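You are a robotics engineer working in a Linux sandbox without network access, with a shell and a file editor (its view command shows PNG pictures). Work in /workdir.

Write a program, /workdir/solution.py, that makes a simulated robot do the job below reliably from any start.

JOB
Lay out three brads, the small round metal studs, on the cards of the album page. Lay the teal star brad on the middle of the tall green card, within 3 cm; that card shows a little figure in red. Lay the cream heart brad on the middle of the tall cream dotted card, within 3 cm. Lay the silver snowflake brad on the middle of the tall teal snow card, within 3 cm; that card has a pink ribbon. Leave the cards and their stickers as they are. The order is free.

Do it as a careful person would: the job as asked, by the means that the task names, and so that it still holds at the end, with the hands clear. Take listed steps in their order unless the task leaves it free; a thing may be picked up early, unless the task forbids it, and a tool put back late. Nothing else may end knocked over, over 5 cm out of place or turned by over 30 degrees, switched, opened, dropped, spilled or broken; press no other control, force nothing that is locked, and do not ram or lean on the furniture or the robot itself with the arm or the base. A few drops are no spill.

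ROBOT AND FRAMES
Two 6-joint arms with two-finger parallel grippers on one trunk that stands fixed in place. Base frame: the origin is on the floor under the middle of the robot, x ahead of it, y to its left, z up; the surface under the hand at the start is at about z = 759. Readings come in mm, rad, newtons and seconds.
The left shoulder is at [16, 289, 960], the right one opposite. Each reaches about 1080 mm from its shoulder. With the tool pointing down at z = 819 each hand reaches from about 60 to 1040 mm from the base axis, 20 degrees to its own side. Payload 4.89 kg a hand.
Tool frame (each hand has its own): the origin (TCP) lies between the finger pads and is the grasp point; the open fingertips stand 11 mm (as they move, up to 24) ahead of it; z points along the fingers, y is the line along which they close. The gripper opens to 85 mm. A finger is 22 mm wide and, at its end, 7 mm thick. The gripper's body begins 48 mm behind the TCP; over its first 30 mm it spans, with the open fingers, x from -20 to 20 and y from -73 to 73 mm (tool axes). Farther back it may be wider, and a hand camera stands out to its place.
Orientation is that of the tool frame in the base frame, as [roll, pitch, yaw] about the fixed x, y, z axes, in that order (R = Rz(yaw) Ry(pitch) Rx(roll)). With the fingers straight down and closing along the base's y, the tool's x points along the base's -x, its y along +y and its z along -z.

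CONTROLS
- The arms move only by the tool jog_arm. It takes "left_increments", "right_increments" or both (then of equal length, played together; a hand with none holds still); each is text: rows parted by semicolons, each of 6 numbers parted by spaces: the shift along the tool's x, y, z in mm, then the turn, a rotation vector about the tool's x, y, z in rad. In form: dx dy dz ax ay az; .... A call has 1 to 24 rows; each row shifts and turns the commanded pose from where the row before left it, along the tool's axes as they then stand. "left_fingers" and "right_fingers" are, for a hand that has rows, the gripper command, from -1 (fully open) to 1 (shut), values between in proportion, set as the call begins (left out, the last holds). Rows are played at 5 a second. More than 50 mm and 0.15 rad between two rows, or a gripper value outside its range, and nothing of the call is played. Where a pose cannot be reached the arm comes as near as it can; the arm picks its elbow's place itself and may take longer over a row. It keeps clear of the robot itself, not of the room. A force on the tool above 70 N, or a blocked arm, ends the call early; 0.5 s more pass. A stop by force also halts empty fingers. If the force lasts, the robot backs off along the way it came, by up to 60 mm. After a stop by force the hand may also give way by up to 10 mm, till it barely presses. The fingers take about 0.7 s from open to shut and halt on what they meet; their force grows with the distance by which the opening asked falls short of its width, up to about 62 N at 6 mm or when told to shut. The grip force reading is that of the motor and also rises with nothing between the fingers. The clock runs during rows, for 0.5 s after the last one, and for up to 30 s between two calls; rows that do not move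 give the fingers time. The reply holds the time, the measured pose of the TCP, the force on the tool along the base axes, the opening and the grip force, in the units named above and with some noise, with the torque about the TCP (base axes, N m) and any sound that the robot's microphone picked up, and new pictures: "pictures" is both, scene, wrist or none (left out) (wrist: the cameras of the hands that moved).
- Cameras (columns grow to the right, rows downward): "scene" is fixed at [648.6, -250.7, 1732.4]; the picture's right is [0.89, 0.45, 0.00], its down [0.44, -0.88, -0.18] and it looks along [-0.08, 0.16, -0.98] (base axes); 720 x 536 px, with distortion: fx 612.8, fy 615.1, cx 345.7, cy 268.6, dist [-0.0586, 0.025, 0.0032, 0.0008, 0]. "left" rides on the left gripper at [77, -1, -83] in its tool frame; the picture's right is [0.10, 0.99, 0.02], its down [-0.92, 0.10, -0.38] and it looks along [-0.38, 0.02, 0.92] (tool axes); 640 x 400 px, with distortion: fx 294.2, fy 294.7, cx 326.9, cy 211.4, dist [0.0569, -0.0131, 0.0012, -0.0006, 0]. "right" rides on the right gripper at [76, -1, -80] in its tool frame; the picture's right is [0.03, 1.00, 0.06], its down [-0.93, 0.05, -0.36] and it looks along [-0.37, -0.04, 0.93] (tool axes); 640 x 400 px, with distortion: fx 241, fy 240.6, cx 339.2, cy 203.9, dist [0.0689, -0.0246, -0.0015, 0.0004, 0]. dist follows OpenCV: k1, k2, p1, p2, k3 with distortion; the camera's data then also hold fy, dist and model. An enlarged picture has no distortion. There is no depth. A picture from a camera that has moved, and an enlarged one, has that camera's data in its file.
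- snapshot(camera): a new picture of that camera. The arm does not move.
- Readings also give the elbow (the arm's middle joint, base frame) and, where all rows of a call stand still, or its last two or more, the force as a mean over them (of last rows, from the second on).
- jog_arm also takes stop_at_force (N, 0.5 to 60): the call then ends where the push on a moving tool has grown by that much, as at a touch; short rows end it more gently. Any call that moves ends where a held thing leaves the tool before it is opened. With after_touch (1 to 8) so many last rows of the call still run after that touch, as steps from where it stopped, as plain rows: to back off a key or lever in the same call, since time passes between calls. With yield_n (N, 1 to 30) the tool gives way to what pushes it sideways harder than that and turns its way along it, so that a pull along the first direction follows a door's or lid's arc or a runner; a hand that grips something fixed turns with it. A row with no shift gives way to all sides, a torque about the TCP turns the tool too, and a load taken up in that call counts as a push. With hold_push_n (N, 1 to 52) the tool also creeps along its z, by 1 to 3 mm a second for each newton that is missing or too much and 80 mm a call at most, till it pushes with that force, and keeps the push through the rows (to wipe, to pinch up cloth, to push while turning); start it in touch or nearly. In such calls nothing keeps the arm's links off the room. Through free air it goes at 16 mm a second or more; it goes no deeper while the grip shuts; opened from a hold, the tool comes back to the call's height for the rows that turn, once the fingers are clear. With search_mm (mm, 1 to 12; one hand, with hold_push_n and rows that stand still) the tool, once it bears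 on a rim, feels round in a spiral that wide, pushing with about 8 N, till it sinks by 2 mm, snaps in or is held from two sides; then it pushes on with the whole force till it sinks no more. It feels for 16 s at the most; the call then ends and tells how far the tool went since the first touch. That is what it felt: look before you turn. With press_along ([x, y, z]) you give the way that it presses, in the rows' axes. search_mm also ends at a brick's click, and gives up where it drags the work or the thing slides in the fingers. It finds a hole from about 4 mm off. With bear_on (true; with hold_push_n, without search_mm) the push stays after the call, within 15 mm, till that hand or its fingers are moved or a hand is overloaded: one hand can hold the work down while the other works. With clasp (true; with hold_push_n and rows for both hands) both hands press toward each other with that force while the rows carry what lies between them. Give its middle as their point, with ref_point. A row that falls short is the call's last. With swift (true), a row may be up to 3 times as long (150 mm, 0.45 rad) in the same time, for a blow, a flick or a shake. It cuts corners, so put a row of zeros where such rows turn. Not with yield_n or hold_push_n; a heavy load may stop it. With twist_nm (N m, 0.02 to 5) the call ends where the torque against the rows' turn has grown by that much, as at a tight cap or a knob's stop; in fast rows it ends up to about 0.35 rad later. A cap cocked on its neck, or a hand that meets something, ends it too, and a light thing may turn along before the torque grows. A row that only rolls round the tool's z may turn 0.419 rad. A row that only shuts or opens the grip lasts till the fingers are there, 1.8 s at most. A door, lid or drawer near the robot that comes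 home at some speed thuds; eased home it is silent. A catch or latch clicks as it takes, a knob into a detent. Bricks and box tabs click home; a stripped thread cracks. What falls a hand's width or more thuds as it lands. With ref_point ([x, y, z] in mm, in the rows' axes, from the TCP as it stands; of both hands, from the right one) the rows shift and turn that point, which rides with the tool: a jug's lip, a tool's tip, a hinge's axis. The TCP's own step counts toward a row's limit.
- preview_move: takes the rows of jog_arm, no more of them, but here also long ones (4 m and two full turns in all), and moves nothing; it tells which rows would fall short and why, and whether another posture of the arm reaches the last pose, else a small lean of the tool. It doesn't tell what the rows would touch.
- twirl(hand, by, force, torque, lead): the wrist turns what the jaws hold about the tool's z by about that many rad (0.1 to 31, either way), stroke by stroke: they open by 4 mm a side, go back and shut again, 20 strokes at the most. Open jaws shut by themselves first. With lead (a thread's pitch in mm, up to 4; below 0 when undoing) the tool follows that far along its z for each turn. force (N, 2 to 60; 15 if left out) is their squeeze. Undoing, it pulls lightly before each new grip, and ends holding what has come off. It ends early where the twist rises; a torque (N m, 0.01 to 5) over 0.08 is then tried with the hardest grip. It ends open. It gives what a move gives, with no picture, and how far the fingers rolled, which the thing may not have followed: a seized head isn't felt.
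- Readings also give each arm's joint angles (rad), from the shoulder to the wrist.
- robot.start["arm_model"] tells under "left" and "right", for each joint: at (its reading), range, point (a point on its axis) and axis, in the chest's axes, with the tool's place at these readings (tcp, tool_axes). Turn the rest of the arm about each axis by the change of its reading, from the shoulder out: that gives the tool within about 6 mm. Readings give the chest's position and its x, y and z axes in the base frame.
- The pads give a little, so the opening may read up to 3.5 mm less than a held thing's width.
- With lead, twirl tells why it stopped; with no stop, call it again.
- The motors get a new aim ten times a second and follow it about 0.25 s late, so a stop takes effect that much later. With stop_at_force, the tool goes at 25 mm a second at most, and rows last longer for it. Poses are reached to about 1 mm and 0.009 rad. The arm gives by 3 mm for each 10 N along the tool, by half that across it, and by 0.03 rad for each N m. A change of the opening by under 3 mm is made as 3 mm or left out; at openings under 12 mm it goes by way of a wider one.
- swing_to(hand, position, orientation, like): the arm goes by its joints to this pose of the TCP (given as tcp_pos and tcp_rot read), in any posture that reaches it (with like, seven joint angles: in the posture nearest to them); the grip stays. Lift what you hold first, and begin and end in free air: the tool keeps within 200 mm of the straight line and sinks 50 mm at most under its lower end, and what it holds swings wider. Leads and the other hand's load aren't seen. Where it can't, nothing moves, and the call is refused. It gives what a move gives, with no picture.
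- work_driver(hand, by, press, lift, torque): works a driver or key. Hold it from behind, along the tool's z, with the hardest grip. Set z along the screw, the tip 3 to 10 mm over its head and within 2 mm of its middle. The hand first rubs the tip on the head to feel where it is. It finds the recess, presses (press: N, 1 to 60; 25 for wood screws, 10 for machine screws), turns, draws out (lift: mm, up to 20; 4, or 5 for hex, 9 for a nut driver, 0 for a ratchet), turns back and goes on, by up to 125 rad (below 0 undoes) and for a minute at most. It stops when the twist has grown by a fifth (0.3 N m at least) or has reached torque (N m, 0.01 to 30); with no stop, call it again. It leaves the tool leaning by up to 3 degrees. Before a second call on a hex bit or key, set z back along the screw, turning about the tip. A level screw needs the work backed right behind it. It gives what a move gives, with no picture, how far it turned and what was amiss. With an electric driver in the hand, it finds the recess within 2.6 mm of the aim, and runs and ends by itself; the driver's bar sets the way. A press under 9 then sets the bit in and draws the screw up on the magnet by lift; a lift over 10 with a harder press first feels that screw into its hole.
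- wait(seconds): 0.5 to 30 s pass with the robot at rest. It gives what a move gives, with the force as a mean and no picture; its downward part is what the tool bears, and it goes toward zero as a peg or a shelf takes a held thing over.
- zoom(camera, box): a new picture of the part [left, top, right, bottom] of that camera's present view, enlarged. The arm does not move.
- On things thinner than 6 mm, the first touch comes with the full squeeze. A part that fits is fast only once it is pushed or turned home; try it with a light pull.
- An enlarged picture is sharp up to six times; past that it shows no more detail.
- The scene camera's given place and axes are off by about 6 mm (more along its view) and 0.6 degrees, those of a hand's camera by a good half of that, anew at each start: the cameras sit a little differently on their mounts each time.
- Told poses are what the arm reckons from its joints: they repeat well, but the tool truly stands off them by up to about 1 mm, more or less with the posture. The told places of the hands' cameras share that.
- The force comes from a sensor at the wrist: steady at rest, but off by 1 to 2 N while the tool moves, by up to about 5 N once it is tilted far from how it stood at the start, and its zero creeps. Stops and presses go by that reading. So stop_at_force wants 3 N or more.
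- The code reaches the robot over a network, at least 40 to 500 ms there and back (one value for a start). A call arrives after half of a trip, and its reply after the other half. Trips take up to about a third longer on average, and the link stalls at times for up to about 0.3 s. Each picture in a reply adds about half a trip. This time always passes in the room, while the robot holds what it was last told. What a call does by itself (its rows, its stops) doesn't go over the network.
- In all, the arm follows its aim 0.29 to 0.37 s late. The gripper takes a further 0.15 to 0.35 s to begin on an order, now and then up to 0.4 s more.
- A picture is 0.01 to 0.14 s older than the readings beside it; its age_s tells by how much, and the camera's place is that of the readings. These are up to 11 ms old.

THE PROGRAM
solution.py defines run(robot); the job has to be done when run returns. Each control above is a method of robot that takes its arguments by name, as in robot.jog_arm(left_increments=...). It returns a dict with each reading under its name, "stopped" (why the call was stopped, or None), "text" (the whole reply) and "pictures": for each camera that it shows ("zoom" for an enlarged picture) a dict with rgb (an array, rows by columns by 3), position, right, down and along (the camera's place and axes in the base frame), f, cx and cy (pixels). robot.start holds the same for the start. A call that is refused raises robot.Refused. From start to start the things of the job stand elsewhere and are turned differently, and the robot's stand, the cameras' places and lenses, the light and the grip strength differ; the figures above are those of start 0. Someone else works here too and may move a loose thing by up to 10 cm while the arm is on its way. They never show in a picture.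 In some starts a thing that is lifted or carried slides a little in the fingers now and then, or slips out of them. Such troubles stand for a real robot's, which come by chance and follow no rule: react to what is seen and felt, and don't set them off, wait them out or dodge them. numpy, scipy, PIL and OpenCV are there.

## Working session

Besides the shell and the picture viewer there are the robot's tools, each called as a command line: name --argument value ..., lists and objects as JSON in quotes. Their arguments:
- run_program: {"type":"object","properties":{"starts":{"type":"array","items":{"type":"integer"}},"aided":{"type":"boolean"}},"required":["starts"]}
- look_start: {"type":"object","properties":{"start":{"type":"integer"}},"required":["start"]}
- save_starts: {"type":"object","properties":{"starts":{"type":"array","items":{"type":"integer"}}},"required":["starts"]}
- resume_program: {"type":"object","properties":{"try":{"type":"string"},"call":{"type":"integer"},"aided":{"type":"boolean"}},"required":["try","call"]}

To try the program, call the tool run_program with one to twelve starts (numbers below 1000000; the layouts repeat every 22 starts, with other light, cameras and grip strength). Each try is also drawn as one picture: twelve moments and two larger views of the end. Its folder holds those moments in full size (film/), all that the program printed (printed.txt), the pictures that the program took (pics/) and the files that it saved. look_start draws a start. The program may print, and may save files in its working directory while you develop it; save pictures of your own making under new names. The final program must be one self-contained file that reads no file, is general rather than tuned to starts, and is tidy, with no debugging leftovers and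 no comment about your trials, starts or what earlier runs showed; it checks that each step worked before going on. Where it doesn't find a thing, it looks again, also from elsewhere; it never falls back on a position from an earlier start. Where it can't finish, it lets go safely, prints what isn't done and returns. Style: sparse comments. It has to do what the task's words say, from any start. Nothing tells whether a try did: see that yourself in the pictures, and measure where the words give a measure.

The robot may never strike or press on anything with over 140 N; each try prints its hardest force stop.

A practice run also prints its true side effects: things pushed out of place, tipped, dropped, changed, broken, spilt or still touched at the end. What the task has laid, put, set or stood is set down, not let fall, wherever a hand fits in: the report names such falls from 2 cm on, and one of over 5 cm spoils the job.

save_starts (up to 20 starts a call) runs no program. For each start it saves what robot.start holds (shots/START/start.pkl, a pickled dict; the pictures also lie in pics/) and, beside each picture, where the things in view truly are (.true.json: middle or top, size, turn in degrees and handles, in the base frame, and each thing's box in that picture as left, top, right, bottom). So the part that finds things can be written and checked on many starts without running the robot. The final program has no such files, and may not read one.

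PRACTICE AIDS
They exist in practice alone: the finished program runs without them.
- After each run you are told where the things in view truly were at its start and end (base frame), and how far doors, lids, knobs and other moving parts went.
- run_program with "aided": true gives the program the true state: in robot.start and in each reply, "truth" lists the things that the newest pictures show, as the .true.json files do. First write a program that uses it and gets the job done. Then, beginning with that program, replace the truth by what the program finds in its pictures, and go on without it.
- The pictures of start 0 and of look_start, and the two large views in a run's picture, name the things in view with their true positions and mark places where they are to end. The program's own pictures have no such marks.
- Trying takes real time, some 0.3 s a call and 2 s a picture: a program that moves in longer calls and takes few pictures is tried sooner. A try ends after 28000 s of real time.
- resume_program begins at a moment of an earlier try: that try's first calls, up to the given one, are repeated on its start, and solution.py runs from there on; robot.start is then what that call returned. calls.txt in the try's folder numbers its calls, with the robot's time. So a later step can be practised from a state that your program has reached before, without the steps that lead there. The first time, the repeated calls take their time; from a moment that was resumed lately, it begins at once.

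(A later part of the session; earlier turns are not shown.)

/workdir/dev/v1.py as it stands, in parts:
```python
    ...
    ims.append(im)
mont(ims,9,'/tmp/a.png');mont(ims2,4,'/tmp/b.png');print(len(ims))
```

View /tmp/a.png

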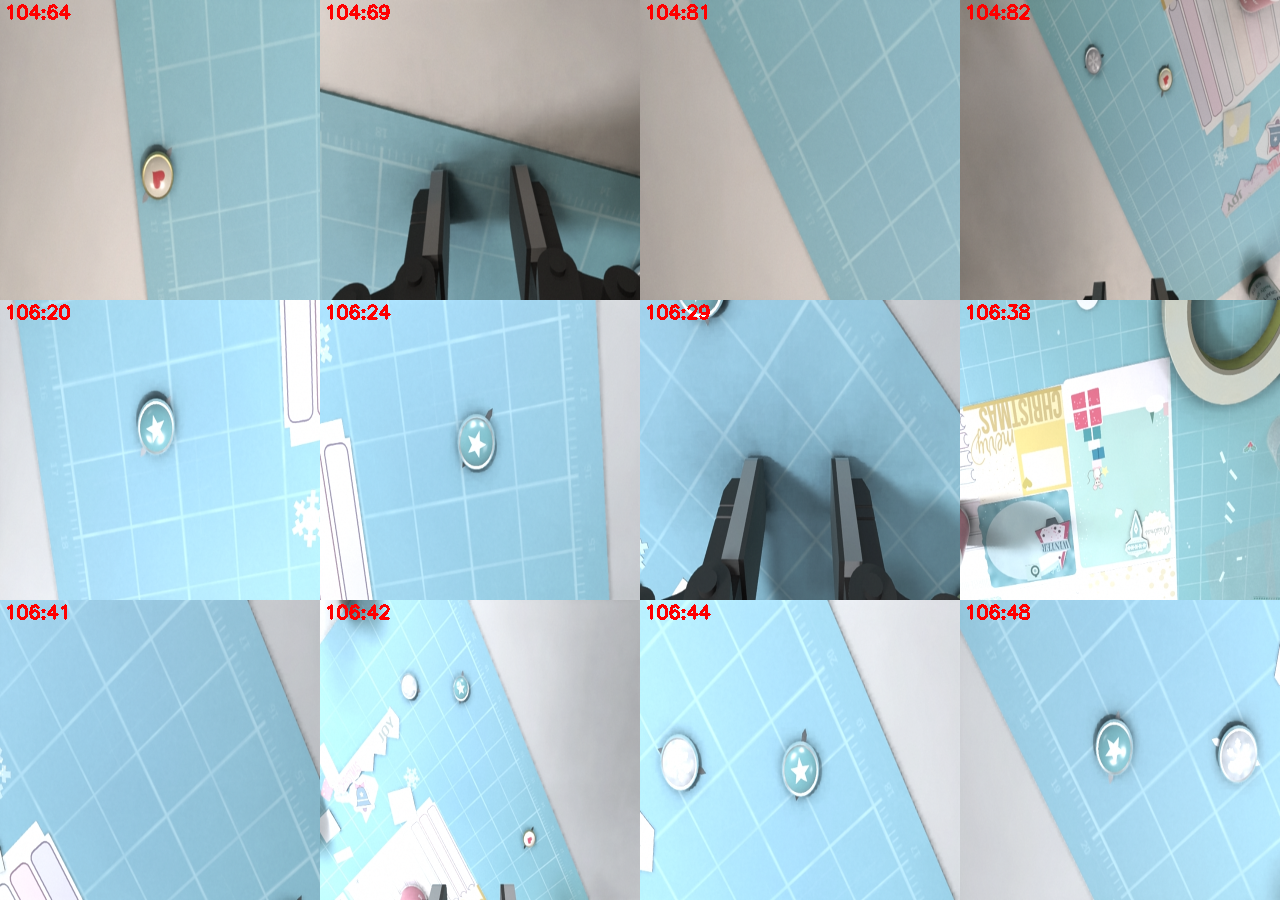

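run_program --starts '[108,110,111,112,113,114,115,116]'

```text
start 108: the program ran to its end; ended at 241 s after 148 calls; force stops 0; side effects: none; picture: runs/026_start108/film.png
truly, at the start (base frame, mm): teal star brad middle [530.0, 44.0, 769.0], turned -141.0 degrees; green mouse card middle [690.0, 193.0, 766.0], turned -84.0 degrees; cream heart brad middle [606.0, -10.0, 769.0], turned -28.0 degrees; cream dotted card middle [845.0, 216.0, 766.0], turned -84.0 degrees; silver snowflake brad middle [580.0, 83.0, 769.0], turned 124.0 degrees; teal snow card middle [873.0, 10.0, 766.0], turned -84.0 degrees; white paint cap middle [668.0, -248.0, 846.0], turned -112.0 degrees; green paint bottle middle [668.0, -248.0, 806.0], turned -112.0 degrees; masking tape roll middle [575.0, 291.0, 775.0], turned -84.0 degrees; frosted snowflake middle [659.0, -92.0, 766.0], turned -84.0 degrees; zigzag border cutout middle [698.0, -133.0, 767.0], turned -84.0 degrees; yellow square cutout middle [683.0, -78.0, 767.0], turned -84.0 degrees; red tip cap middle [723.0, 9.0, 889.0], turned -84.0 degrees; small frosted pot middle [668.0, 354.0, 779.0], turned -84.0 degrees; dark grey cap middle [783.0, -157.0, 848.0], turned -84.0 degrees; large backing scrap middle [720.0, -105.0, 766.0], turned -84.0 degrees
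truly, at the end (base frame, mm): teal star brad middle [691.0, 191.0, 769.0], turned -152.0 degrees; green mouse card middle [690.0, 193.0, 766.0], turned -84.0 degrees; cream heart brad middle [840.0, 214.0, 769.0], turned 0.0 degrees; cream dotted card middle [845.0, 216.0, 766.0], turned -84.0 degrees; silver snowflake brad middle [871.0, 10.0, 769.0], turned 179.0 degrees; teal snow card middle [873.0, 10.0, 766.0], turned -84.0 degrees; circle punch lever middle [568.0, -372.0, 824.0], turned to -15.0 degrees (shut -15.0, open 1.0); circle punch ram middle [567.0, -373.0, 801.0], slid to -13.6 (shut -14.0, open 2.0); inner red case latch middle [511.0, 495.0, 789.0], turned to -0.0 degrees (shut 0.0, open 80.0); yellow circle punch middle [568.0, -372.0, 790.0], turned -39.0 degrees; masking tape roll middle [575.0, 291.0, 775.0], turned -84.0 degrees; white paint cap middle [668.0, -248.0, 846.0], turned -112.0 degrees; white foam dot middle [566.0, 161.0, 767.0], turned -84.0 degrees; green paint bottle middle [668.0, -248.0, 806.0], turned -112.0 degrees; small frosted pot middle [668.0, 354.0, 779.0], turned -84.0 degrees
truly, parts that move: circle punch lever turns from -15 (shut) to 1 (open) degrees: -15 at the start, -15 to -15 on the way, -15 at the end; circle punch ram slides from -14 (shut) to 2 (open) mm: -13.6 at the start, -13.6 to -13.6 on the way, -13.6 at the end; inner red case latch turns from 0 (shut) to 80 (open) degrees: -0 at the start, -0 to -0 on the way, -0 at the end; silver snowflake brad long prong turns from 0 (shut) to 90 (open) degrees: 90 at the start, 90 to 90.3 on the way, 90.3 at the end; silver snowflake brad short prong turns from 0 (shut) to 90 (open) degrees: 90 at the start, 90 to 90.9 on the way, 90.9 at the end; teal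 star brad short prong turns from 0 (shut) to 90 (open) degrees: 90 at the start, 90 to 90.6 on the way, 90.6 at the end; teal star brad long prong turns from 0 (shut) to 90 (open) degrees: 90 at the start, 90 to 90 on the way, 90 at the end; cream heart brad long prong turns from 0 (shut) to 90 (open) degrees: 90 at the start, 90 to 91 on the way, 91 at the end
cream heart brad: stopped in row 6 (left hand): the held thing left the tool; the commanded pose is now the measured one
silver snowflake brad: the silver snowflake brad is not between the fingers
The teal star brad lies on the middle of the green card.
The cream heart brad lies on the middle of the cream dotted card.
The silver snowflake brad lies on the middle of the teal snow card.

start 110: the program ran to its end; ended at 176 s after 105 calls; force stops 0; side effects: none; picture: runs/026_start110/film.png
truly, at the start (base frame, mm): teal star brad middle [529.0, -260.0, 764.0], turned -171.0 degrees; green mouse card middle [696.0, -1.0, 762.0], turned -96.0 degrees; cream heart brad middle [514.0, -84.0, 764.0], turned -117.0 degrees; cream dotted card middle [852.0, -9.0, 762.0], turned -96.0 degrees; silver snowflake brad middle [546.0, -156.0, 764.0], turned 3.0 degrees; teal snow card middle [839.0, -217.0, 762.0], turned -96.0 degrees; white paint cap middle [556.0, -481.0, 841.0], turned -152.0 degrees; green paint bottle middle [556.0, -481.0, 801.0], turned -152.0 degrees; circle punch lever middle [491.0, -513.0, 819.0], turned to -15.0 degrees (shut -15.0, open 1.0); dark grey cap middle [718.0, -362.0, 843.0], turned -96.0 degrees; yellow circle punch middle [491.0, -513.0, 785.0], turned 38.0 degrees; grey paint bottle middle [718.0, -362.0, 803.0], turned -96.0 degrees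; zigzag border cutout middle [640.0, -322.0, 762.0], turned -96.0 degrees; eraser middle [652.0, -508.0, 765.0], turned -46.0 degrees; white paper label middle [683.0, -349.0, 761.0], turned -96.0 degrees; masking tape roll middle [602.0, 117.0, 771.0], turned -96.0 degrees
truly, at the end (base frame, mm): teal star brad middle [698.0, -4.0, 765.0], turned -161.0 degrees; green mouse card middle [696.0, -1.0, 762.0], turned -96.0 degrees; cream heart brad middle [853.0, -6.0, 765.0], turned -142.0 degrees; cream dotted card middle [852.0, -9.0, 762.0], turned -96.0 degrees; silver snowflake brad middle [843.0, -218.0, 765.0], turned 3.0 degrees; teal snow card middle [839.0, -217.0, 762.0], turned -96.0 degrees; circle punch lever middle [491.0, -513.0, 819.0], turned to -15.0 degrees (shut -15.0, open 1.0); white paint cap middle [556.0, -481.0, 841.0], turned -152.0 degrees; circle punch ram middle [492.0, -514.0, 797.0], slid to -13.6 (shut -14.0, open 2.0); yellow circle punch middle [491.0, -513.0, 785.0], turned 38.0 degrees; inner red case latch middle [587.0, 333.0, 783.0], turned to -0.0 degrees (shut 0.0, open 80.0); green paint bottle middle [556.0, -481.0, 801.0], turned -152.0 degrees; frosted snowflake middle [609.0, -274.0, 761.0], turned -96.0 degrees; zigzag border cutout middle [640.0, -322.0, 762.0], turned -96.0 degrees; yellow square cutout middle [635.0, -265.0, 762.0], turned -96.0 degrees; red tip cap middle [692.0, -188.0, 884.0], turned -96.0 degrees
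truly, parts that move: circle punch lever turns from -15 (shut) to 1 (open) degrees: -15 at the start, -15 to -15 on the way, -15 at the end; inner red case latch turns from 0 (shut) to 80 (open) degrees: -0 at the start, -0 to -0 on the way, -0 at the end; silver snowflake brad long prong turns from 0 (shut) to 90 (open) degrees: 90 at the start, 90 to 90 on the way, 90 at the end; cream heart brad long prong turns from 0 (shut) to 90 (open) degrees: 90 at the start, 90 to 90.8 on the way, 90.8 at the end; cream heart brad short prong turns from 0 (shut) to 90 (open) degrees: 90 at the start, 90 to 90.7 on the way, 90.7 at the end; teal star brad long prong turns from 0 (shut) to 90 (open) degrees: 90 at the start, 90 to 90.7 on the way, 90.7 at the end; teal star brad short prong turns from 0 (shut) to 90 (open) degrees: 90 at the start, 90 to 90.8 on the way, 90.8 at the end; silver snowflake brad short prong turns from 0 (shut) to 90 (open) degrees: 90 at the start, 90 to 91.7 on the way, 91.7 at the end
The teal star brad lies on the middle of the green card.
The cream heart brad lies on the middle of the cream dotted card.
The silver snowflake brad lies on the middle of the teal snow card.

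start 111: the program ran to its end; ended at 220 s after 108 calls; force stops 0; side effects: none; picture: runs/026_start111/film.png
truly, at the start (base frame, mm): teal star brad middle [583.0, -78.0, 756.0], turned 69.0 degrees; green mouse card middle [729.0, 142.0, 754.0], turned -89.0 degrees; cream heart brad middle [561.0, 81.0, 756.0], turned 92.0 degrees; cream dotted card middle [885.0, 152.0, 754.0], turned -89.0 degrees; silver snowflake brad middle [574.0, -166.0, 756.0], turned -33.0 degrees; teal snow card middle [896.0, -55.0, 754.0], turned -89.0 degrees; masking tape roll middle [622.0, 249.0, 763.0], turned -89.0 degrees; white foam dot middle [603.0, 120.0, 754.0], turned -89.0 degrees; white paint cap middle [644.0, -295.0, 833.0], turned -89.0 degrees; small frosted pot middle [720.0, 304.0, 766.0], turned -89.0 degrees; tiny holly cutout middle [725.0, 273.0, 754.0], turned -89.0 degrees; tiny paper heart middle [760.0, 138.0, 754.0], turned -89.0 degrees; red tip cap middle [747.0, -45.0, 876.0], turned -89.0 degrees; green paint bottle middle [644.0, -295.0, 794.0], turned -89.0 degrees; scalloped sticker middle [782.0, 178.0, 754.0], turned -89.0 degrees; bauble sticker middle [780.0, 156.0, 755.0], turned -89.0 degrees
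truly, at the end (base frame, mm): teal star brad middle [726.0, 142.0, 757.0], turned 4.0 degrees; green mouse card middle [729.0, 142.0, 754.0], turned -89.0 degrees; cream heart brad middle [888.0, 150.0, 757.0], turned 136.0 degrees; cream dotted card middle [885.0, 152.0, 754.0], turned -89.0 degrees; silver snowflake brad middle [897.0, -54.0, 757.0], turned 2.0 degrees; teal snow card middle [896.0, -55.0, 754.0], turned -89.0 degrees; circle punch lever middle [614.0, -392.0, 811.0], turned to -15.0 degrees (shut -15.0, open 1.0); white paint cap middle [644.0, -295.0, 833.0], turned -89.0 degrees; circle punch ram middle [613.0, -393.0, 789.0], slid to -13.6 (shut -14.0, open 2.0); inner red case latch middle [581.0, 461.0, 776.0], turned to -0.0 degrees (shut 0.0, open 80.0); green paint bottle middle [644.0, -295.0, 794.0], turned -89.0 degrees; yellow circle punch middle [615.0, -391.0, 778.0], turned -45.0 degrees; masking tape roll middle [622.0, 249.0, 763.0], turned -89.0 degrees; white foam dot middle [603.0, 120.0, 754.0], turned -89.0 degrees
truly, parts that move: circle punch lever turns from -15 (shut) to 1 (open) degrees: -15 at the start, -15 to -15 on the way, -15 at the end; circle punch ram slides from -14 (shut) to 2 (open) mm: -13.6 at the start, -13.6 to -13.6 on the way, -13.6 at the end; inner red case latch turns from 0 (shut) to 80 (open) degrees: -0 at the start, -0 to -0 on the way, -0 at the end; cream heart brad long prong turns from 0 (shut) to 90 (open) degrees: 90 at the start, 90 to 90.3 on the way, 90.3 at the end; cream heart brad short prong turns from 0 (shut) to 90 (open) degrees: 90 at the start, 90 to 90.3 on the way, 90.3 at the end; teal star brad long prong turns from 0 (shut) to 90 (open) degrees: 90 at the start, 90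 to 90 on the way, 90 at the end; teal star brad short prong turns from 0 (shut) to 90 (open) degrees: 90 at the start, 90 to 90 on the way, 90 at the end; silver snowflake brad long prong turns from 0 (shut) to 90 (open) degrees: 90 at the start, 90 to 90.2 on the way, 90.2 at the end
The teal star brad lies on the middle of the green card.
The cream heart brad lies on the middle of the cream dotted card.
The silver snowflake brad lies on the middle of the teal snow card.

start 112: the program ran to its end; ended at 373 s after 198 calls; force stops 0; side effects: none; picture: runs/026_start112/film.png
truly, at the start (base frame, mm): teal star brad middle [572.0, -55.0, 774.0], turned -169.0 degrees; green mouse card middle [718.0, 142.0, 772.0], turned -95.0 degrees; cream heart brad middle [529.0, -7.0, 774.0], turned -124.0 degrees; cream dotted card middle [874.0, 136.0, 772.0], turned -95.0 degrees; silver snowflake brad middle [565.0, -88.0, 774.0], turned -55.0 degrees; teal snow card middle [863.0, -72.0, 772.0], turned -95.0 degrees; white paint cap middle [619.0, -292.0, 851.0], turned -69.0 degrees; green paint bottle middle [619.0, -292.0, 812.0], turned -69.0 degrees; small frosted pot middle [726.0, 304.0, 784.0], turned -95.0 degrees; tiny holly cutout middle [692.0, 366.0, 770.0], turned -73.0 degrees; circle punch lever middle [505.0, -422.0, 829.0], turned to -15.0 degrees (shut -15.0, open 1.0); frosted snowflake middle [634.0, -132.0, 772.0], turned -95.0 degrees; zigzag border cutout middle [665.0, -180.0, 772.0], turned -95.0 degrees; gingham paper scrap middle [770.0, 323.0, 772.0], turned -95.0 degrees; tiny holly cutout middle [728.0, 273.0, 772.0], turned -95.0 degrees; dark grey cap middle [744.0, -219.0, 853.0], turned -95.0 degrees
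truly, at the end (base frame, mm): teal star brad middle [715.0, 147.0, 775.0], turned -178.0 degrees; green mouse card middle [718.0, 142.0, 772.0], turned -95.0 degrees; cream heart brad middle [871.0, 141.0, 775.0], turned -137.0 degrees; cream dotted card middle [874.0, 136.0, 772.0], turned -95.0 degrees; silver snowflake brad middle [858.0, -64.0, 775.0], turned 1.0 degrees; teal snow card middle [863.0, -72.0, 772.0], turned -95.0 degrees; circle punch lever middle [505.0, -422.0, 829.0], turned to -15.0 degrees (shut -15.0, open 1.0); circle punch ram middle [504.0, -423.0, 807.0], slid to -13.6 (shut -14.0, open 2.0); yellow circle punch middle [506.0, -421.0, 796.0], turned -35.0 degrees; white paint cap middle [619.0, -292.0, 851.0], turned -69.0 degrees; green paint bottle middle [619.0, -292.0, 812.0], turned -69.0 degrees; masking tape roll middle [623.0, 260.0, 781.0], turned -95.0 degrees; eraser middle [643.0, -362.0, 775.0], turned -41.0 degrees; inner red case latch middle [622.0, 483.0, 792.0], turned to -0.0 degrees (shut 0.0, open 80.0); white foam dot middle [591.0, 134.0, 772.0], turned -95.0 degrees
truly, parts that move: circle punch lever turns from -15 (shut) to 1 (open) degrees: -15 at the start, -15 to -15 on the way, -15 at the end; circle punch ram slides from -14 (shut) to 2 (open) mm: -13.6 at the start, -13.6 to -13.6 on the way, -13.6 at the end; inner red case latch turns from 0 (shut) to 80 (open) degrees: -0 at the start, -0 to -0 on the way, -0 at the end; silver snowflake brad long prong turns from 0 (shut) to 90 (open) degrees: 90 at the start, 90 to 90.1 on the way, 90.1 at the end; cream heart brad short prong turns from 0 (shut) to 90 (open) degrees: 90 at the start, 90 to 90.9 on the way, 90.9 at the end; cream heart brad long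 prong turns from 0 (shut) to 90 (open) degrees: 90 at the start, 90 to 90.3 on the way, 90.3 at the end; teal star brad short prong turns from 0 (shut) to 90 (open) degrees: 90 at the start, 90 to 91.3 on the way, 91.3 at the end; teal star brad long prong turns from 0 (shut) to 90 (open) degrees: 90 at the start, 90 to 90 on the way, 90 at the end
teal star brad: the teal star brad is not between the fingers
silver snowflake brad: stopped in row 7 (right hand): the held thing left the tool; the commanded pose is now the measured one
The teal star brad lies on the middle of the green card.
The cream heart brad lies on the middle of the cream dotted card.
The silver snowflake brad lies on the middle of the teal snow card.

start 113: the program ran to its end; ended at 187 s after 107 calls; force stops 0; side effects: none; picture: runs/026_start113/film.png
truly, at the start (base frame, mm): teal star brad middle [569.0, -39.0, 766.0], turned -130.0 degrees; green mouse card middle [677.0, 116.0, 763.0], turned -89.0 degrees; cream heart brad middle [586.0, -177.0, 766.0], turned 123.0 degrees; cream dotted card middle [833.0, 126.0, 763.0], turned -89.0 degrees; silver snowflake brad middle [501.0, -37.0, 766.0], turned 136.0 degrees; teal snow card middle [843.0, -82.0, 763.0], turned -89.0 degrees; white paint cap middle [598.0, -354.0, 843.0], turned -98.0 degrees; circle punch lever middle [521.0, -410.0, 821.0], turned to -15.0 degrees (shut -15.0, open 1.0); green paint bottle middle [598.0, -354.0, 803.0], turned -98.0 degrees; circle punch ram middle [521.0, -412.0, 798.0], slid to -13.6 (shut -14.0, open 2.0); masking tape roll middle [570.0, 223.0, 772.0], turned -89.0 degrees; yellow circle punch middle [521.0, -410.0, 787.0], turned -5.0 degrees; white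 foam dot middle [551.0, 95.0, 764.0], turned -89.0 degrees; frosted snowflake middle [621.0, -165.0, 763.0], turned -89.0 degrees; small frosted pot middle [669.0, 278.0, 776.0], turned -89.0 degrees; zigzag border cutout middle [657.0, -209.0, 764.0], turned -89.0 degrees
truly, at the end (base frame, mm): teal star brad middle [683.0, 111.0, 766.0], turned 179.0 degrees; green mouse card middle [677.0, 116.0, 763.0], turned -89.0 degrees; cream heart brad middle [839.0, 120.0, 766.0], turned -175.0 degrees; cream dotted card middle [833.0, 126.0, 763.0], turned -89.0 degrees; silver snowflake brad middle [840.0, -82.0, 766.0], turned 145.0 degrees; teal snow card middle [843.0, -82.0, 763.0], turned -89.0 degrees; circle punch lever middle [521.0, -410.0, 821.0], turned to -15.0 degrees (shut -15.0, open 1.0); circle punch ram middle [521.0, -412.0, 798.0], slid to -13.6 (shut -14.0, open 2.0); yellow circle punch middle [521.0, -410.0, 787.0], turned -5.0 degrees; white paint cap middle [598.0, -354.0, 843.0], turned -98.0 degrees; inner red case latch middle [525.0, 432.0, 786.0], turned to -0.0 degrees (shut 0.0, open 80.0); green paint bottle middle [598.0, -354.0, 803.0], turned -98.0 degrees; masking tape roll middle [570.0, 223.0, 772.0], turned -89.0 degrees; white foam dot middle [551.0, 95.0, 764.0], turned -89.0 degrees; frosted snowflake middle [621.0, -165.0, 763.0], turned -89.0 degrees; tiny holly cutout middle [659.0, 333.0, 761.0], turned -60.0 degrees
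truly, parts that move: circle punch lever turns from -15 (shut) to 1 (open) degrees: -15 at the start, -15 to -15 on the way, -15 at the end; circle punch ram slides from -14 (shut) to 2 (open) mm: -13.6 at the start, -13.6 to -13.6 on the way, -13.6 at the end; inner red case latch turns from 0 (shut) to 80 (open) degrees: -0 at the start, -0 to -0 on the way, -0 at the end; silver snowflake brad short prong turns from 0 (shut) to 90 (open) degrees: 90 at the start, 90 to 90.9 on the way, 90.9 at the end; silver snowflake brad long prong turns from 0 (shut) to 90 (open) degrees: 90 at the start, 90 to 90 on the way, 90 at the end; teal star brad long prong turns from 0 (shut) to 90 (open) degrees: 90 at the start, 90 to 90.2 on the way, 90.2 at the end; teal star brad short prong turns from 0 (shut) to 90 (open) degrees: 90 at the start, 90 to 91 on the way, 91 at the end; cream heart brad long prong turns from 0 (shut) to 90 (open) degrees: 90 at the start, 90 to 90 on the way, 90 at the end
The teal star brad lies on the middle of the green card.
The cream heart brad lies on the middle of the cream dotted card.
The silver snowflake brad lies on the middle of the teal snow card.

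start 114: the program ran to its end; ended at 215 s after 126 calls; force stops 0; side effects: none; picture: runs/026_start114/film.png
truly, at the start (base frame, mm): teal star brad middle [601.0, -85.0, 775.0], turned -74.0 degrees; green mouse card middle [759.0, 155.0, 772.0], turned -86.0 degrees; cream heart brad middle [623.0, -128.0, 775.0], turned -15.0 degrees; cream dotted card middle [914.0, 173.0, 772.0], turned -86.0 degrees; silver snowflake brad middle [633.0, 6.0, 775.0], turned -98.0 degrees; teal snow card middle [936.0, -34.0, 772.0], turned -86.0 degrees; white paint cap middle [656.0, -293.0, 852.0], turned -118.0 degrees; green paint bottle middle [656.0, -293.0, 812.0], turned -118.0 degrees; circle punch lever middle [703.0, -380.0, 830.0], turned to -15.0 degrees (shut -15.0, open 1.0); circle punch ram middle [703.0, -381.0, 807.0], slid to -13.6 (shut -14.0, open 2.0); yellow circle punch middle [703.0, -379.0, 796.0], turned -8.0 degrees; zigzag border cutout middle [757.0, -171.0, 772.0], turned -86.0 degrees; dark grey cap middle [840.0, -198.0, 854.0], turned -86.0 degrees; frosted snowflake middle [718.0, -129.0, 772.0], turned -86.0 degrees; masking tape roll middle [647.0, 256.0, 782.0], turned -86.0 degrees; yellow square cutout middle [743.0, -115.0, 772.0], turned -86.0 degrees
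truly, at the end (base frame, mm): teal star brad middle [756.0, 154.0, 775.0], turned -52.0 degrees; green mouse card middle [759.0, 155.0, 772.0], turned -86.0 degrees; cream heart brad middle [912.0, 171.0, 775.0], turned 5.0 degrees; cream dotted card middle [914.0, 173.0, 772.0], turned -86.0 degrees; silver snowflake brad middle [935.0, -32.0, 775.0], turned -159.0 degrees; teal snow card middle [935.0, -34.0, 772.0], turned -86.0 degrees; white paint cap middle [656.0, -293.0, 852.0], turned -118.0 degrees; inner red case latch middle [587.0, 460.0, 795.0], turned to -0.0 degrees (shut 0.0, open 80.0); green paint bottle middle [656.0, -293.0, 812.0], turned -118.0 degrees; masking tape roll middle [647.0, 256.0, 782.0], turned -86.0 degrees; circle punch lever middle [703.0, -380.0, 830.0], turned to -15.0 degrees (shut -15.0, open 1.0)
truly, parts that move: circle punch lever turns from -15 (shut) to 1 (open) degrees: -15 at the start, -15 to -15 on the way, -15 at the end; circle punch ram slides from -14 (shut) to 2 (open) mm: -13.6 at the start, -13.6 to -13.6 on the way, -13.6 at the end; inner red case latch turns from 0 (shut) to 80 (open) degrees: -0 at the start, -0 to -0 on the way, -0 at the end; teal star brad long prong turns from 0 (shut) to 90 (open) degrees: 90 at the start, 90 to 90.2 on the way, 90.2 at the end; cream heart brad short prong turns from 0 (shut) to 90 (open) degrees: 90 at the start, 90 to 90.6 on the way, 90.6 at the end; cream heart brad long prong turns from 0 (shut) to 90 (open) degrees: 90 at the start, 90 to 90.2 on the way, 90.2 at the end; silver snowflake brad long prong turns from 0 (shut) to 90 (open) degrees: 90 at the start, 90 to 94.7 on the way, 94.7 at the end; teal star brad short prong turns from 0 (shut) to 90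 (open) degrees: 90 at the start, 90 to 90.2 on the way, 90.2 at the end
cream heart brad: the cream heart brad is not between the fingers
The teal star brad lies on the middle of the green card.
The cream heart brad lies on the middle of the cream dotted card.
The silver snowflake brad lies on the middle of the teal snow card.

start 115: the program ran to its end; ended at 762 s after 445 calls; force stops 0; side effects: none; picture: runs/026_start115/film.png
truly, at the start (base frame, mm): teal star brad middle [589.0, -79.0, 769.0], turned 78.0 degrees; green mouse card middle [703.0, 14.0, 767.0], turned -95.0 degrees; cream heart brad middle [534.0, -251.0, 769.0], turned -141.0 degrees; cream dotted card middle [860.0, 8.0, 767.0], turned -95.0 degrees; silver snowflake brad middle [563.0, -31.0, 769.0], turned 15.0 degrees; teal snow card middle [848.0, -200.0, 767.0], turned -95.0 degrees; dark grey cap middle [729.0, -347.0, 848.0], turned -95.0 degrees; white paint cap middle [606.0, -430.0, 846.0], turned -90.0 degrees; red tip cap middle [701.0, -173.0, 889.0], turned -95.0 degrees; grey paint bottle middle [729.0, -347.0, 808.0], turned -95.0 degrees; masking tape roll middle [608.0, 132.0, 776.0], turned -95.0 degrees; green paint bottle middle [606.0, -430.0, 806.0], turned -90.0 degrees; zigzag border cutout middle [650.0, -308.0, 767.0], turned -95.0 degrees; white paper label middle [694.0, -334.0, 766.0], turned -95.0 degrees; grey snowflake cutout middle [700.0, -306.0, 766.0], turned -95.0 degrees; pink ticket cutout middle [711.0, -321.0, 766.0], turned -95.0 degrees
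truly, at the end (base frame, mm): teal star brad middle [709.0, 19.0, 770.0], turned -4.0 degrees; green mouse card middle [703.0, 14.0, 767.0], turned -95.0 degrees; cream heart brad middle [865.0, 13.0, 770.0], turned 173.0 degrees; cream dotted card middle [860.0, 8.0, 767.0], turned -95.0 degrees; silver snowflake brad middle [844.0, -203.0, 770.0], turned 0.0 degrees; teal snow card middle [848.0, -200.0, 767.0], turned -95.0 degrees; white paint cap middle [606.0, -430.0, 846.0], turned -90.0 degrees; inner red case latch middle [600.0, 351.0, 787.0], turned to -0.0 degrees (shut 0.0, open 80.0); green paint bottle middle [606.0, -430.0, 806.0], turned -90.0 degrees; circle punch lever middle [527.0, -588.0, 824.0], turned to -15.0 degrees (shut -15.0, open 1.0); frosted snowflake middle [619.0, -260.0, 766.0], turned -95.0 degrees; circle punch ram middle [527.0, -589.0, 802.0], slid to -13.6 (shut -14.0, open 2.0); yellow circle punch middle [526.0, -587.0, 790.0], turned 13.0 degrees; zigzag border cutout middle [650.0, -308.0, 767.0], turned -95.0 degrees; yellow square cutout middle [646.0, -251.0, 767.0], turned -95.0 degrees; masking tape roll middle [608.0, 132.0, 776.0], turned -95.0 degrees
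truly, parts that move: inner red case latch turns from 0 (shut) to 80 (open) degrees: -0 at the start, -0 to -0 on the way, -0 at the end; circle punch lever turns from -15 (shut) to 1 (open) degrees: -15 at the start, -15 to -15 on the way, -15 at the end; circle punch ram slides from -14 (shut) to 2 (open) mm: -13.6 at the start, -13.6 to -13.6 on the way, -13.6 at the end; teal star brad short prong turns from 0 (shut) to 90 (open) degrees: 90 at the start, 90 to 94.6 on the way, 94.6 at the end; teal star brad long prong turns from 0 (shut) to 90 (open) degrees: 90 at the start, 90 to 90.4 on the way, 90.4 at the end; silver snowflake brad short prong turns from 0 (shut) to 90 (open) degrees: 90 at the start, 90 to 90.2 on the way, 90.2 at the end; silver snowflake brad long prong turns from 0 (shut) to 90 (open) degrees: 90 at the start, 90 to 90.1 on the way, 90.1 at the end; cream heart brad long prong turns from 0 (shut) to 90 (open) degrees: 90 at the start, 90 to 90.2 on the way, 90.2 at the end
teal star brad: stopped in row 6 (left hand): the held thing left the tool; the commanded pose is now the measured one
teal star brad: the teal star brad lies face down
teal star brad: stopped in row 11 (right hand): the held thing left the tool; the commanded pose is now the measured one
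teal star brad: stopped in row 18 (right hand): the held thing left the tool; the commanded pose is now the measured one
teal star brad: the fingers missed the face-down brad
teal star brad: the fingers missed the face-down brad
teal star brad: the teal star brad lies face down
teal star brad: stopped in row 13 (left hand): the held thing left the tool; the commanded pose is now the measured one
The teal star brad lies on the middle of the green card.
The cream heart brad lies on the middle of the cream dotted card.
The silver snowflake brad lies on the middle of the teal snow card.

start 116: the program ran to its end; ended at 265 s after 124 calls; force stops 0; side effects: none; picture: runs/026_start116/film.png
truly, at the start (base frame, mm): teal star brad middle [599.0, -209.0, 773.0], turned 67.0 degrees; green mouse card middle [742.0, 32.0, 771.0], turned -92.0 degrees; cream heart brad middle [617.0, -104.0, 773.0], turned -51.0 degrees; cream dotted card middle [898.0, 34.0, 771.0], turned -92.0 degrees; silver snowflake brad middle [615.0, -162.0, 773.0], turned -9.0 degrees; teal snow card middle [898.0, -175.0, 771.0], turned -92.0 degrees; white paint cap middle [681.0, -417.0, 850.0], turned -111.0 degrees; green paint bottle middle [681.0, -417.0, 811.0], turned -111.0 degrees; dark grey cap middle [786.0, -327.0, 852.0], turned -92.0 degrees; circle punch lever middle [625.0, -554.0, 828.0], turned to -15.0 degrees (shut -15.0, open 1.0); circle punch ram middle [625.0, -555.0, 806.0], slid to -13.6 (shut -14.0, open 2.0); grey paint bottle middle [786.0, -327.0, 813.0], turned -92.0 degrees; eraser middle [746.0, -474.0, 774.0], turned -65.0 degrees; yellow circle punch middle [625.0, -553.0, 794.0], turned -16.0 degrees; zigzag border cutout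 middle [706.0, -292.0, 771.0], turned -92.0 degrees; white paper label middle [750.0, -316.0, 771.0], turned -92.0 degrees
truly, at the end (base frame, mm): teal star brad middle [738.0, 31.0, 774.0], turned 2.0 degrees; green mouse card middle [742.0, 32.0, 771.0], turned -92.0 degrees; cream heart brad middle [898.0, 29.0, 774.0], turned -13.0 degrees; cream dotted card middle [898.0, 34.0, 771.0], turned -92.0 degrees; silver snowflake brad middle [893.0, -172.0, 774.0], turned 2.0 degrees; teal snow card middle [898.0, -175.0, 771.0], turned -92.0 degrees; inner red case latch middle [623.0, 364.0, 791.0], turned to -0.0 degrees (shut 0.0, open 80.0); white paint cap middle [681.0, -417.0, 850.0], turned -111.0 degrees; circle punch lever middle [625.0, -554.0, 828.0], turned to -15.0 degrees (shut -15.0, open 1.0); green paint bottle middle [681.0, -417.0, 811.0], turned -111.0 degrees
truly, parts that move: circle punch lever turns from -15 (shut) to 1 (open) degrees: -15 at the start, -15 to -15 on the way, -15 at the end; circle punch ram slides from -14 (shut) to 2 (open) mm: -13.6 at the start, -13.6 to -13.6 on the way, -13.6 at the end; inner red case latch turns from 0 (shut) to 80 (open) degrees: -0 at the start, -0 to -0 on the way, -0 at the end; teal star brad short prong turns from 0 (shut) to 90 (open) degrees: 90 at the start, 90 to 90 on the way, 90 at the end; teal star brad long prong turns from 0 (shut) to 90 (open) degrees: 90 at the start, 90 to 90.8 on the way, 90.8 at the end; silver snowflake brad long prong turns from 0 (shut) to 90 (open) degrees: 90 at the start, 90 to 90.2 on the way, 90.2 at the end; cream heart brad long prong turns from 0 (shut) to 90 (open) degrees: 90 at the start, 90 to 90 on the way, 90 at the end; cream heart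 brad short prong turns from 0 (shut) to 90 (open) degrees: 90 at the start, 90 to 93 on the way, 93 at the end
cream heart brad: the cream heart brad is not between the fingers
The teal star brad lies on the middle of the green card.
The cream heart brad lies on the middle of the cream dotted card.
The silver snowflake brad lies on the middle of the teal snow card.
```

```bash
cd /workdir && python - <<'E'
import cv2,numpy as np,glob,json,sys
sys.path.insert(0,'dev')
import core
ends={102:[(725,118,756),(884,137,756),(901,-80,756)],103:[(676,212,767),(836,235,767),(867,26,767)],104:[(711,129,773),(863,154,773),(894,-48,773)],106:[(694,149,759),(849,176,759),(892,-36,759)],
108:[(691,191,769),(840,214,769),(871,10,769)],110:[(698,-4,765),(853,-6,765),(843,-218,765)],111:[(726,142,757),(888,150,757),(897,-54,757)],112:[(715,147,775),(871,141,775),(858,-64,775)],
113:[(683,111,766),(839,120,766),(840,-82,766)],114:[(756,154,775),(912,171,775),(935,-32,775)],115:[(709,19,770),(865,13,770),(844,-203,770)],116:[(738,31,774),(898,29,774),(893,-172,774)]}
tiles=[]
for s,ps in ends.items():
    run=glob.glob(f'runs/02[56]_start{s}')[0]
    z=sorted(glob.glob(run+'/pics/*_zoom.png'))[-6:][1::2]
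    for f,p in zip(z,ps):
        im=cv2.imread(f);h,w=im.shape[:2];c=min(h,w)//3
        im=cv2.resize(im[h//2-c:h//2+c,w//2-c:w//2+c],(150,150),interpolation=cv2.INTER_AREA)
        cv2.putText(im,str(s),(3,14),0,0.5,(0,0,255),1);tiles.append(im)
cv2.imwrite('/tmp/ends.png',np.vstack([np.hstack(tiles[i:i+9]) for i in range(0,36,9)]))
z=sorted(glob.glob('runs/026_start115/pics/*_zoom.png'));print(len(z))
t=[]
for f in z[:63]:
    im=cv2.resize(cv2.imread(f),(200,190),interpolation=cv2.INTER_AREA);cv2.putText(im,f.split('/')[-1][:3],(3,14),0,0.5,(0,0,255),1);t.append(im)
while len(t)%9:t.append(t[0]*0)
cv2.imwrite('/tmp/b.png',np.vstack([np.hstack(t[i:i+9]) for i in range(0,len(t),9)]))
E
cut -c1-220 runs/026_start115/calls.txt | sed -n 1,60p
```

```text
57
1 2.7 s jog_arm
2 5.4 s jog_arm
3 5.5 s snapshot
4 10.1 s zoom
5 10.8 s zoom
6 15.0 s jog_arm
7 15.1 s snapshot
8 16.3 s jog_arm
9 16.4 s snapshot
10 17.6 s jog_arm
11 17.7 s snapshot
12 18.0 s zoom
13 21.9 s jog_arm
14 22.0 s zoom
15 27.7 s jog_arm
16 28.8 s jog_arm
17 28.9 s zoom
18 31.5 s jog_arm
19 36.2 s jog_arm
20 37.5 s jog_arm
21 37.5 s zoom
22 38.5 s jog_arm
23 40.8 s jog_arm
24 42.3 s jog_arm
25 44.0 s jog_arm
26 46.0 s jog_arm
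27 48.3 s jog_arm
28 48.5 s snapshot
29 49.7 s jog_arm
30 49.8 s snapshot
31 51.0 s jog_arm
32 51.1 s snapshot
33 51.4 s zoom
34 55.9 s jog_arm
35 56.0 s zoom
36 56.3 s zoom
37 61.0 s jog_arm
38 63.8 s jog_arm
39 63.9 s snapshot
40 65.0 s jog_arm
41 65.1 s snapshot
42 66.3 s jog_arm
43 66.4 s snapshot
44 70.8 s jog_arm
45 70.9 s zoom
46 76.6 s jog_arm
47 77.7 s jog_arm
48 77.8 s zoom
49 83.3 s jog_arm
50 86.2 s jog_arm
51 87.3 s jog_arm
52 88.3 s jog_arm
53 90.2 s jog_arm
54 91.7 s jog_arm
55 94.6 s jog_arm
56 96.5 s jog_arm
57 98.5 s jog_arm
58 98.6 s snapshot
59 99.8 s jog_arm
60 99.8 s snapshot
```

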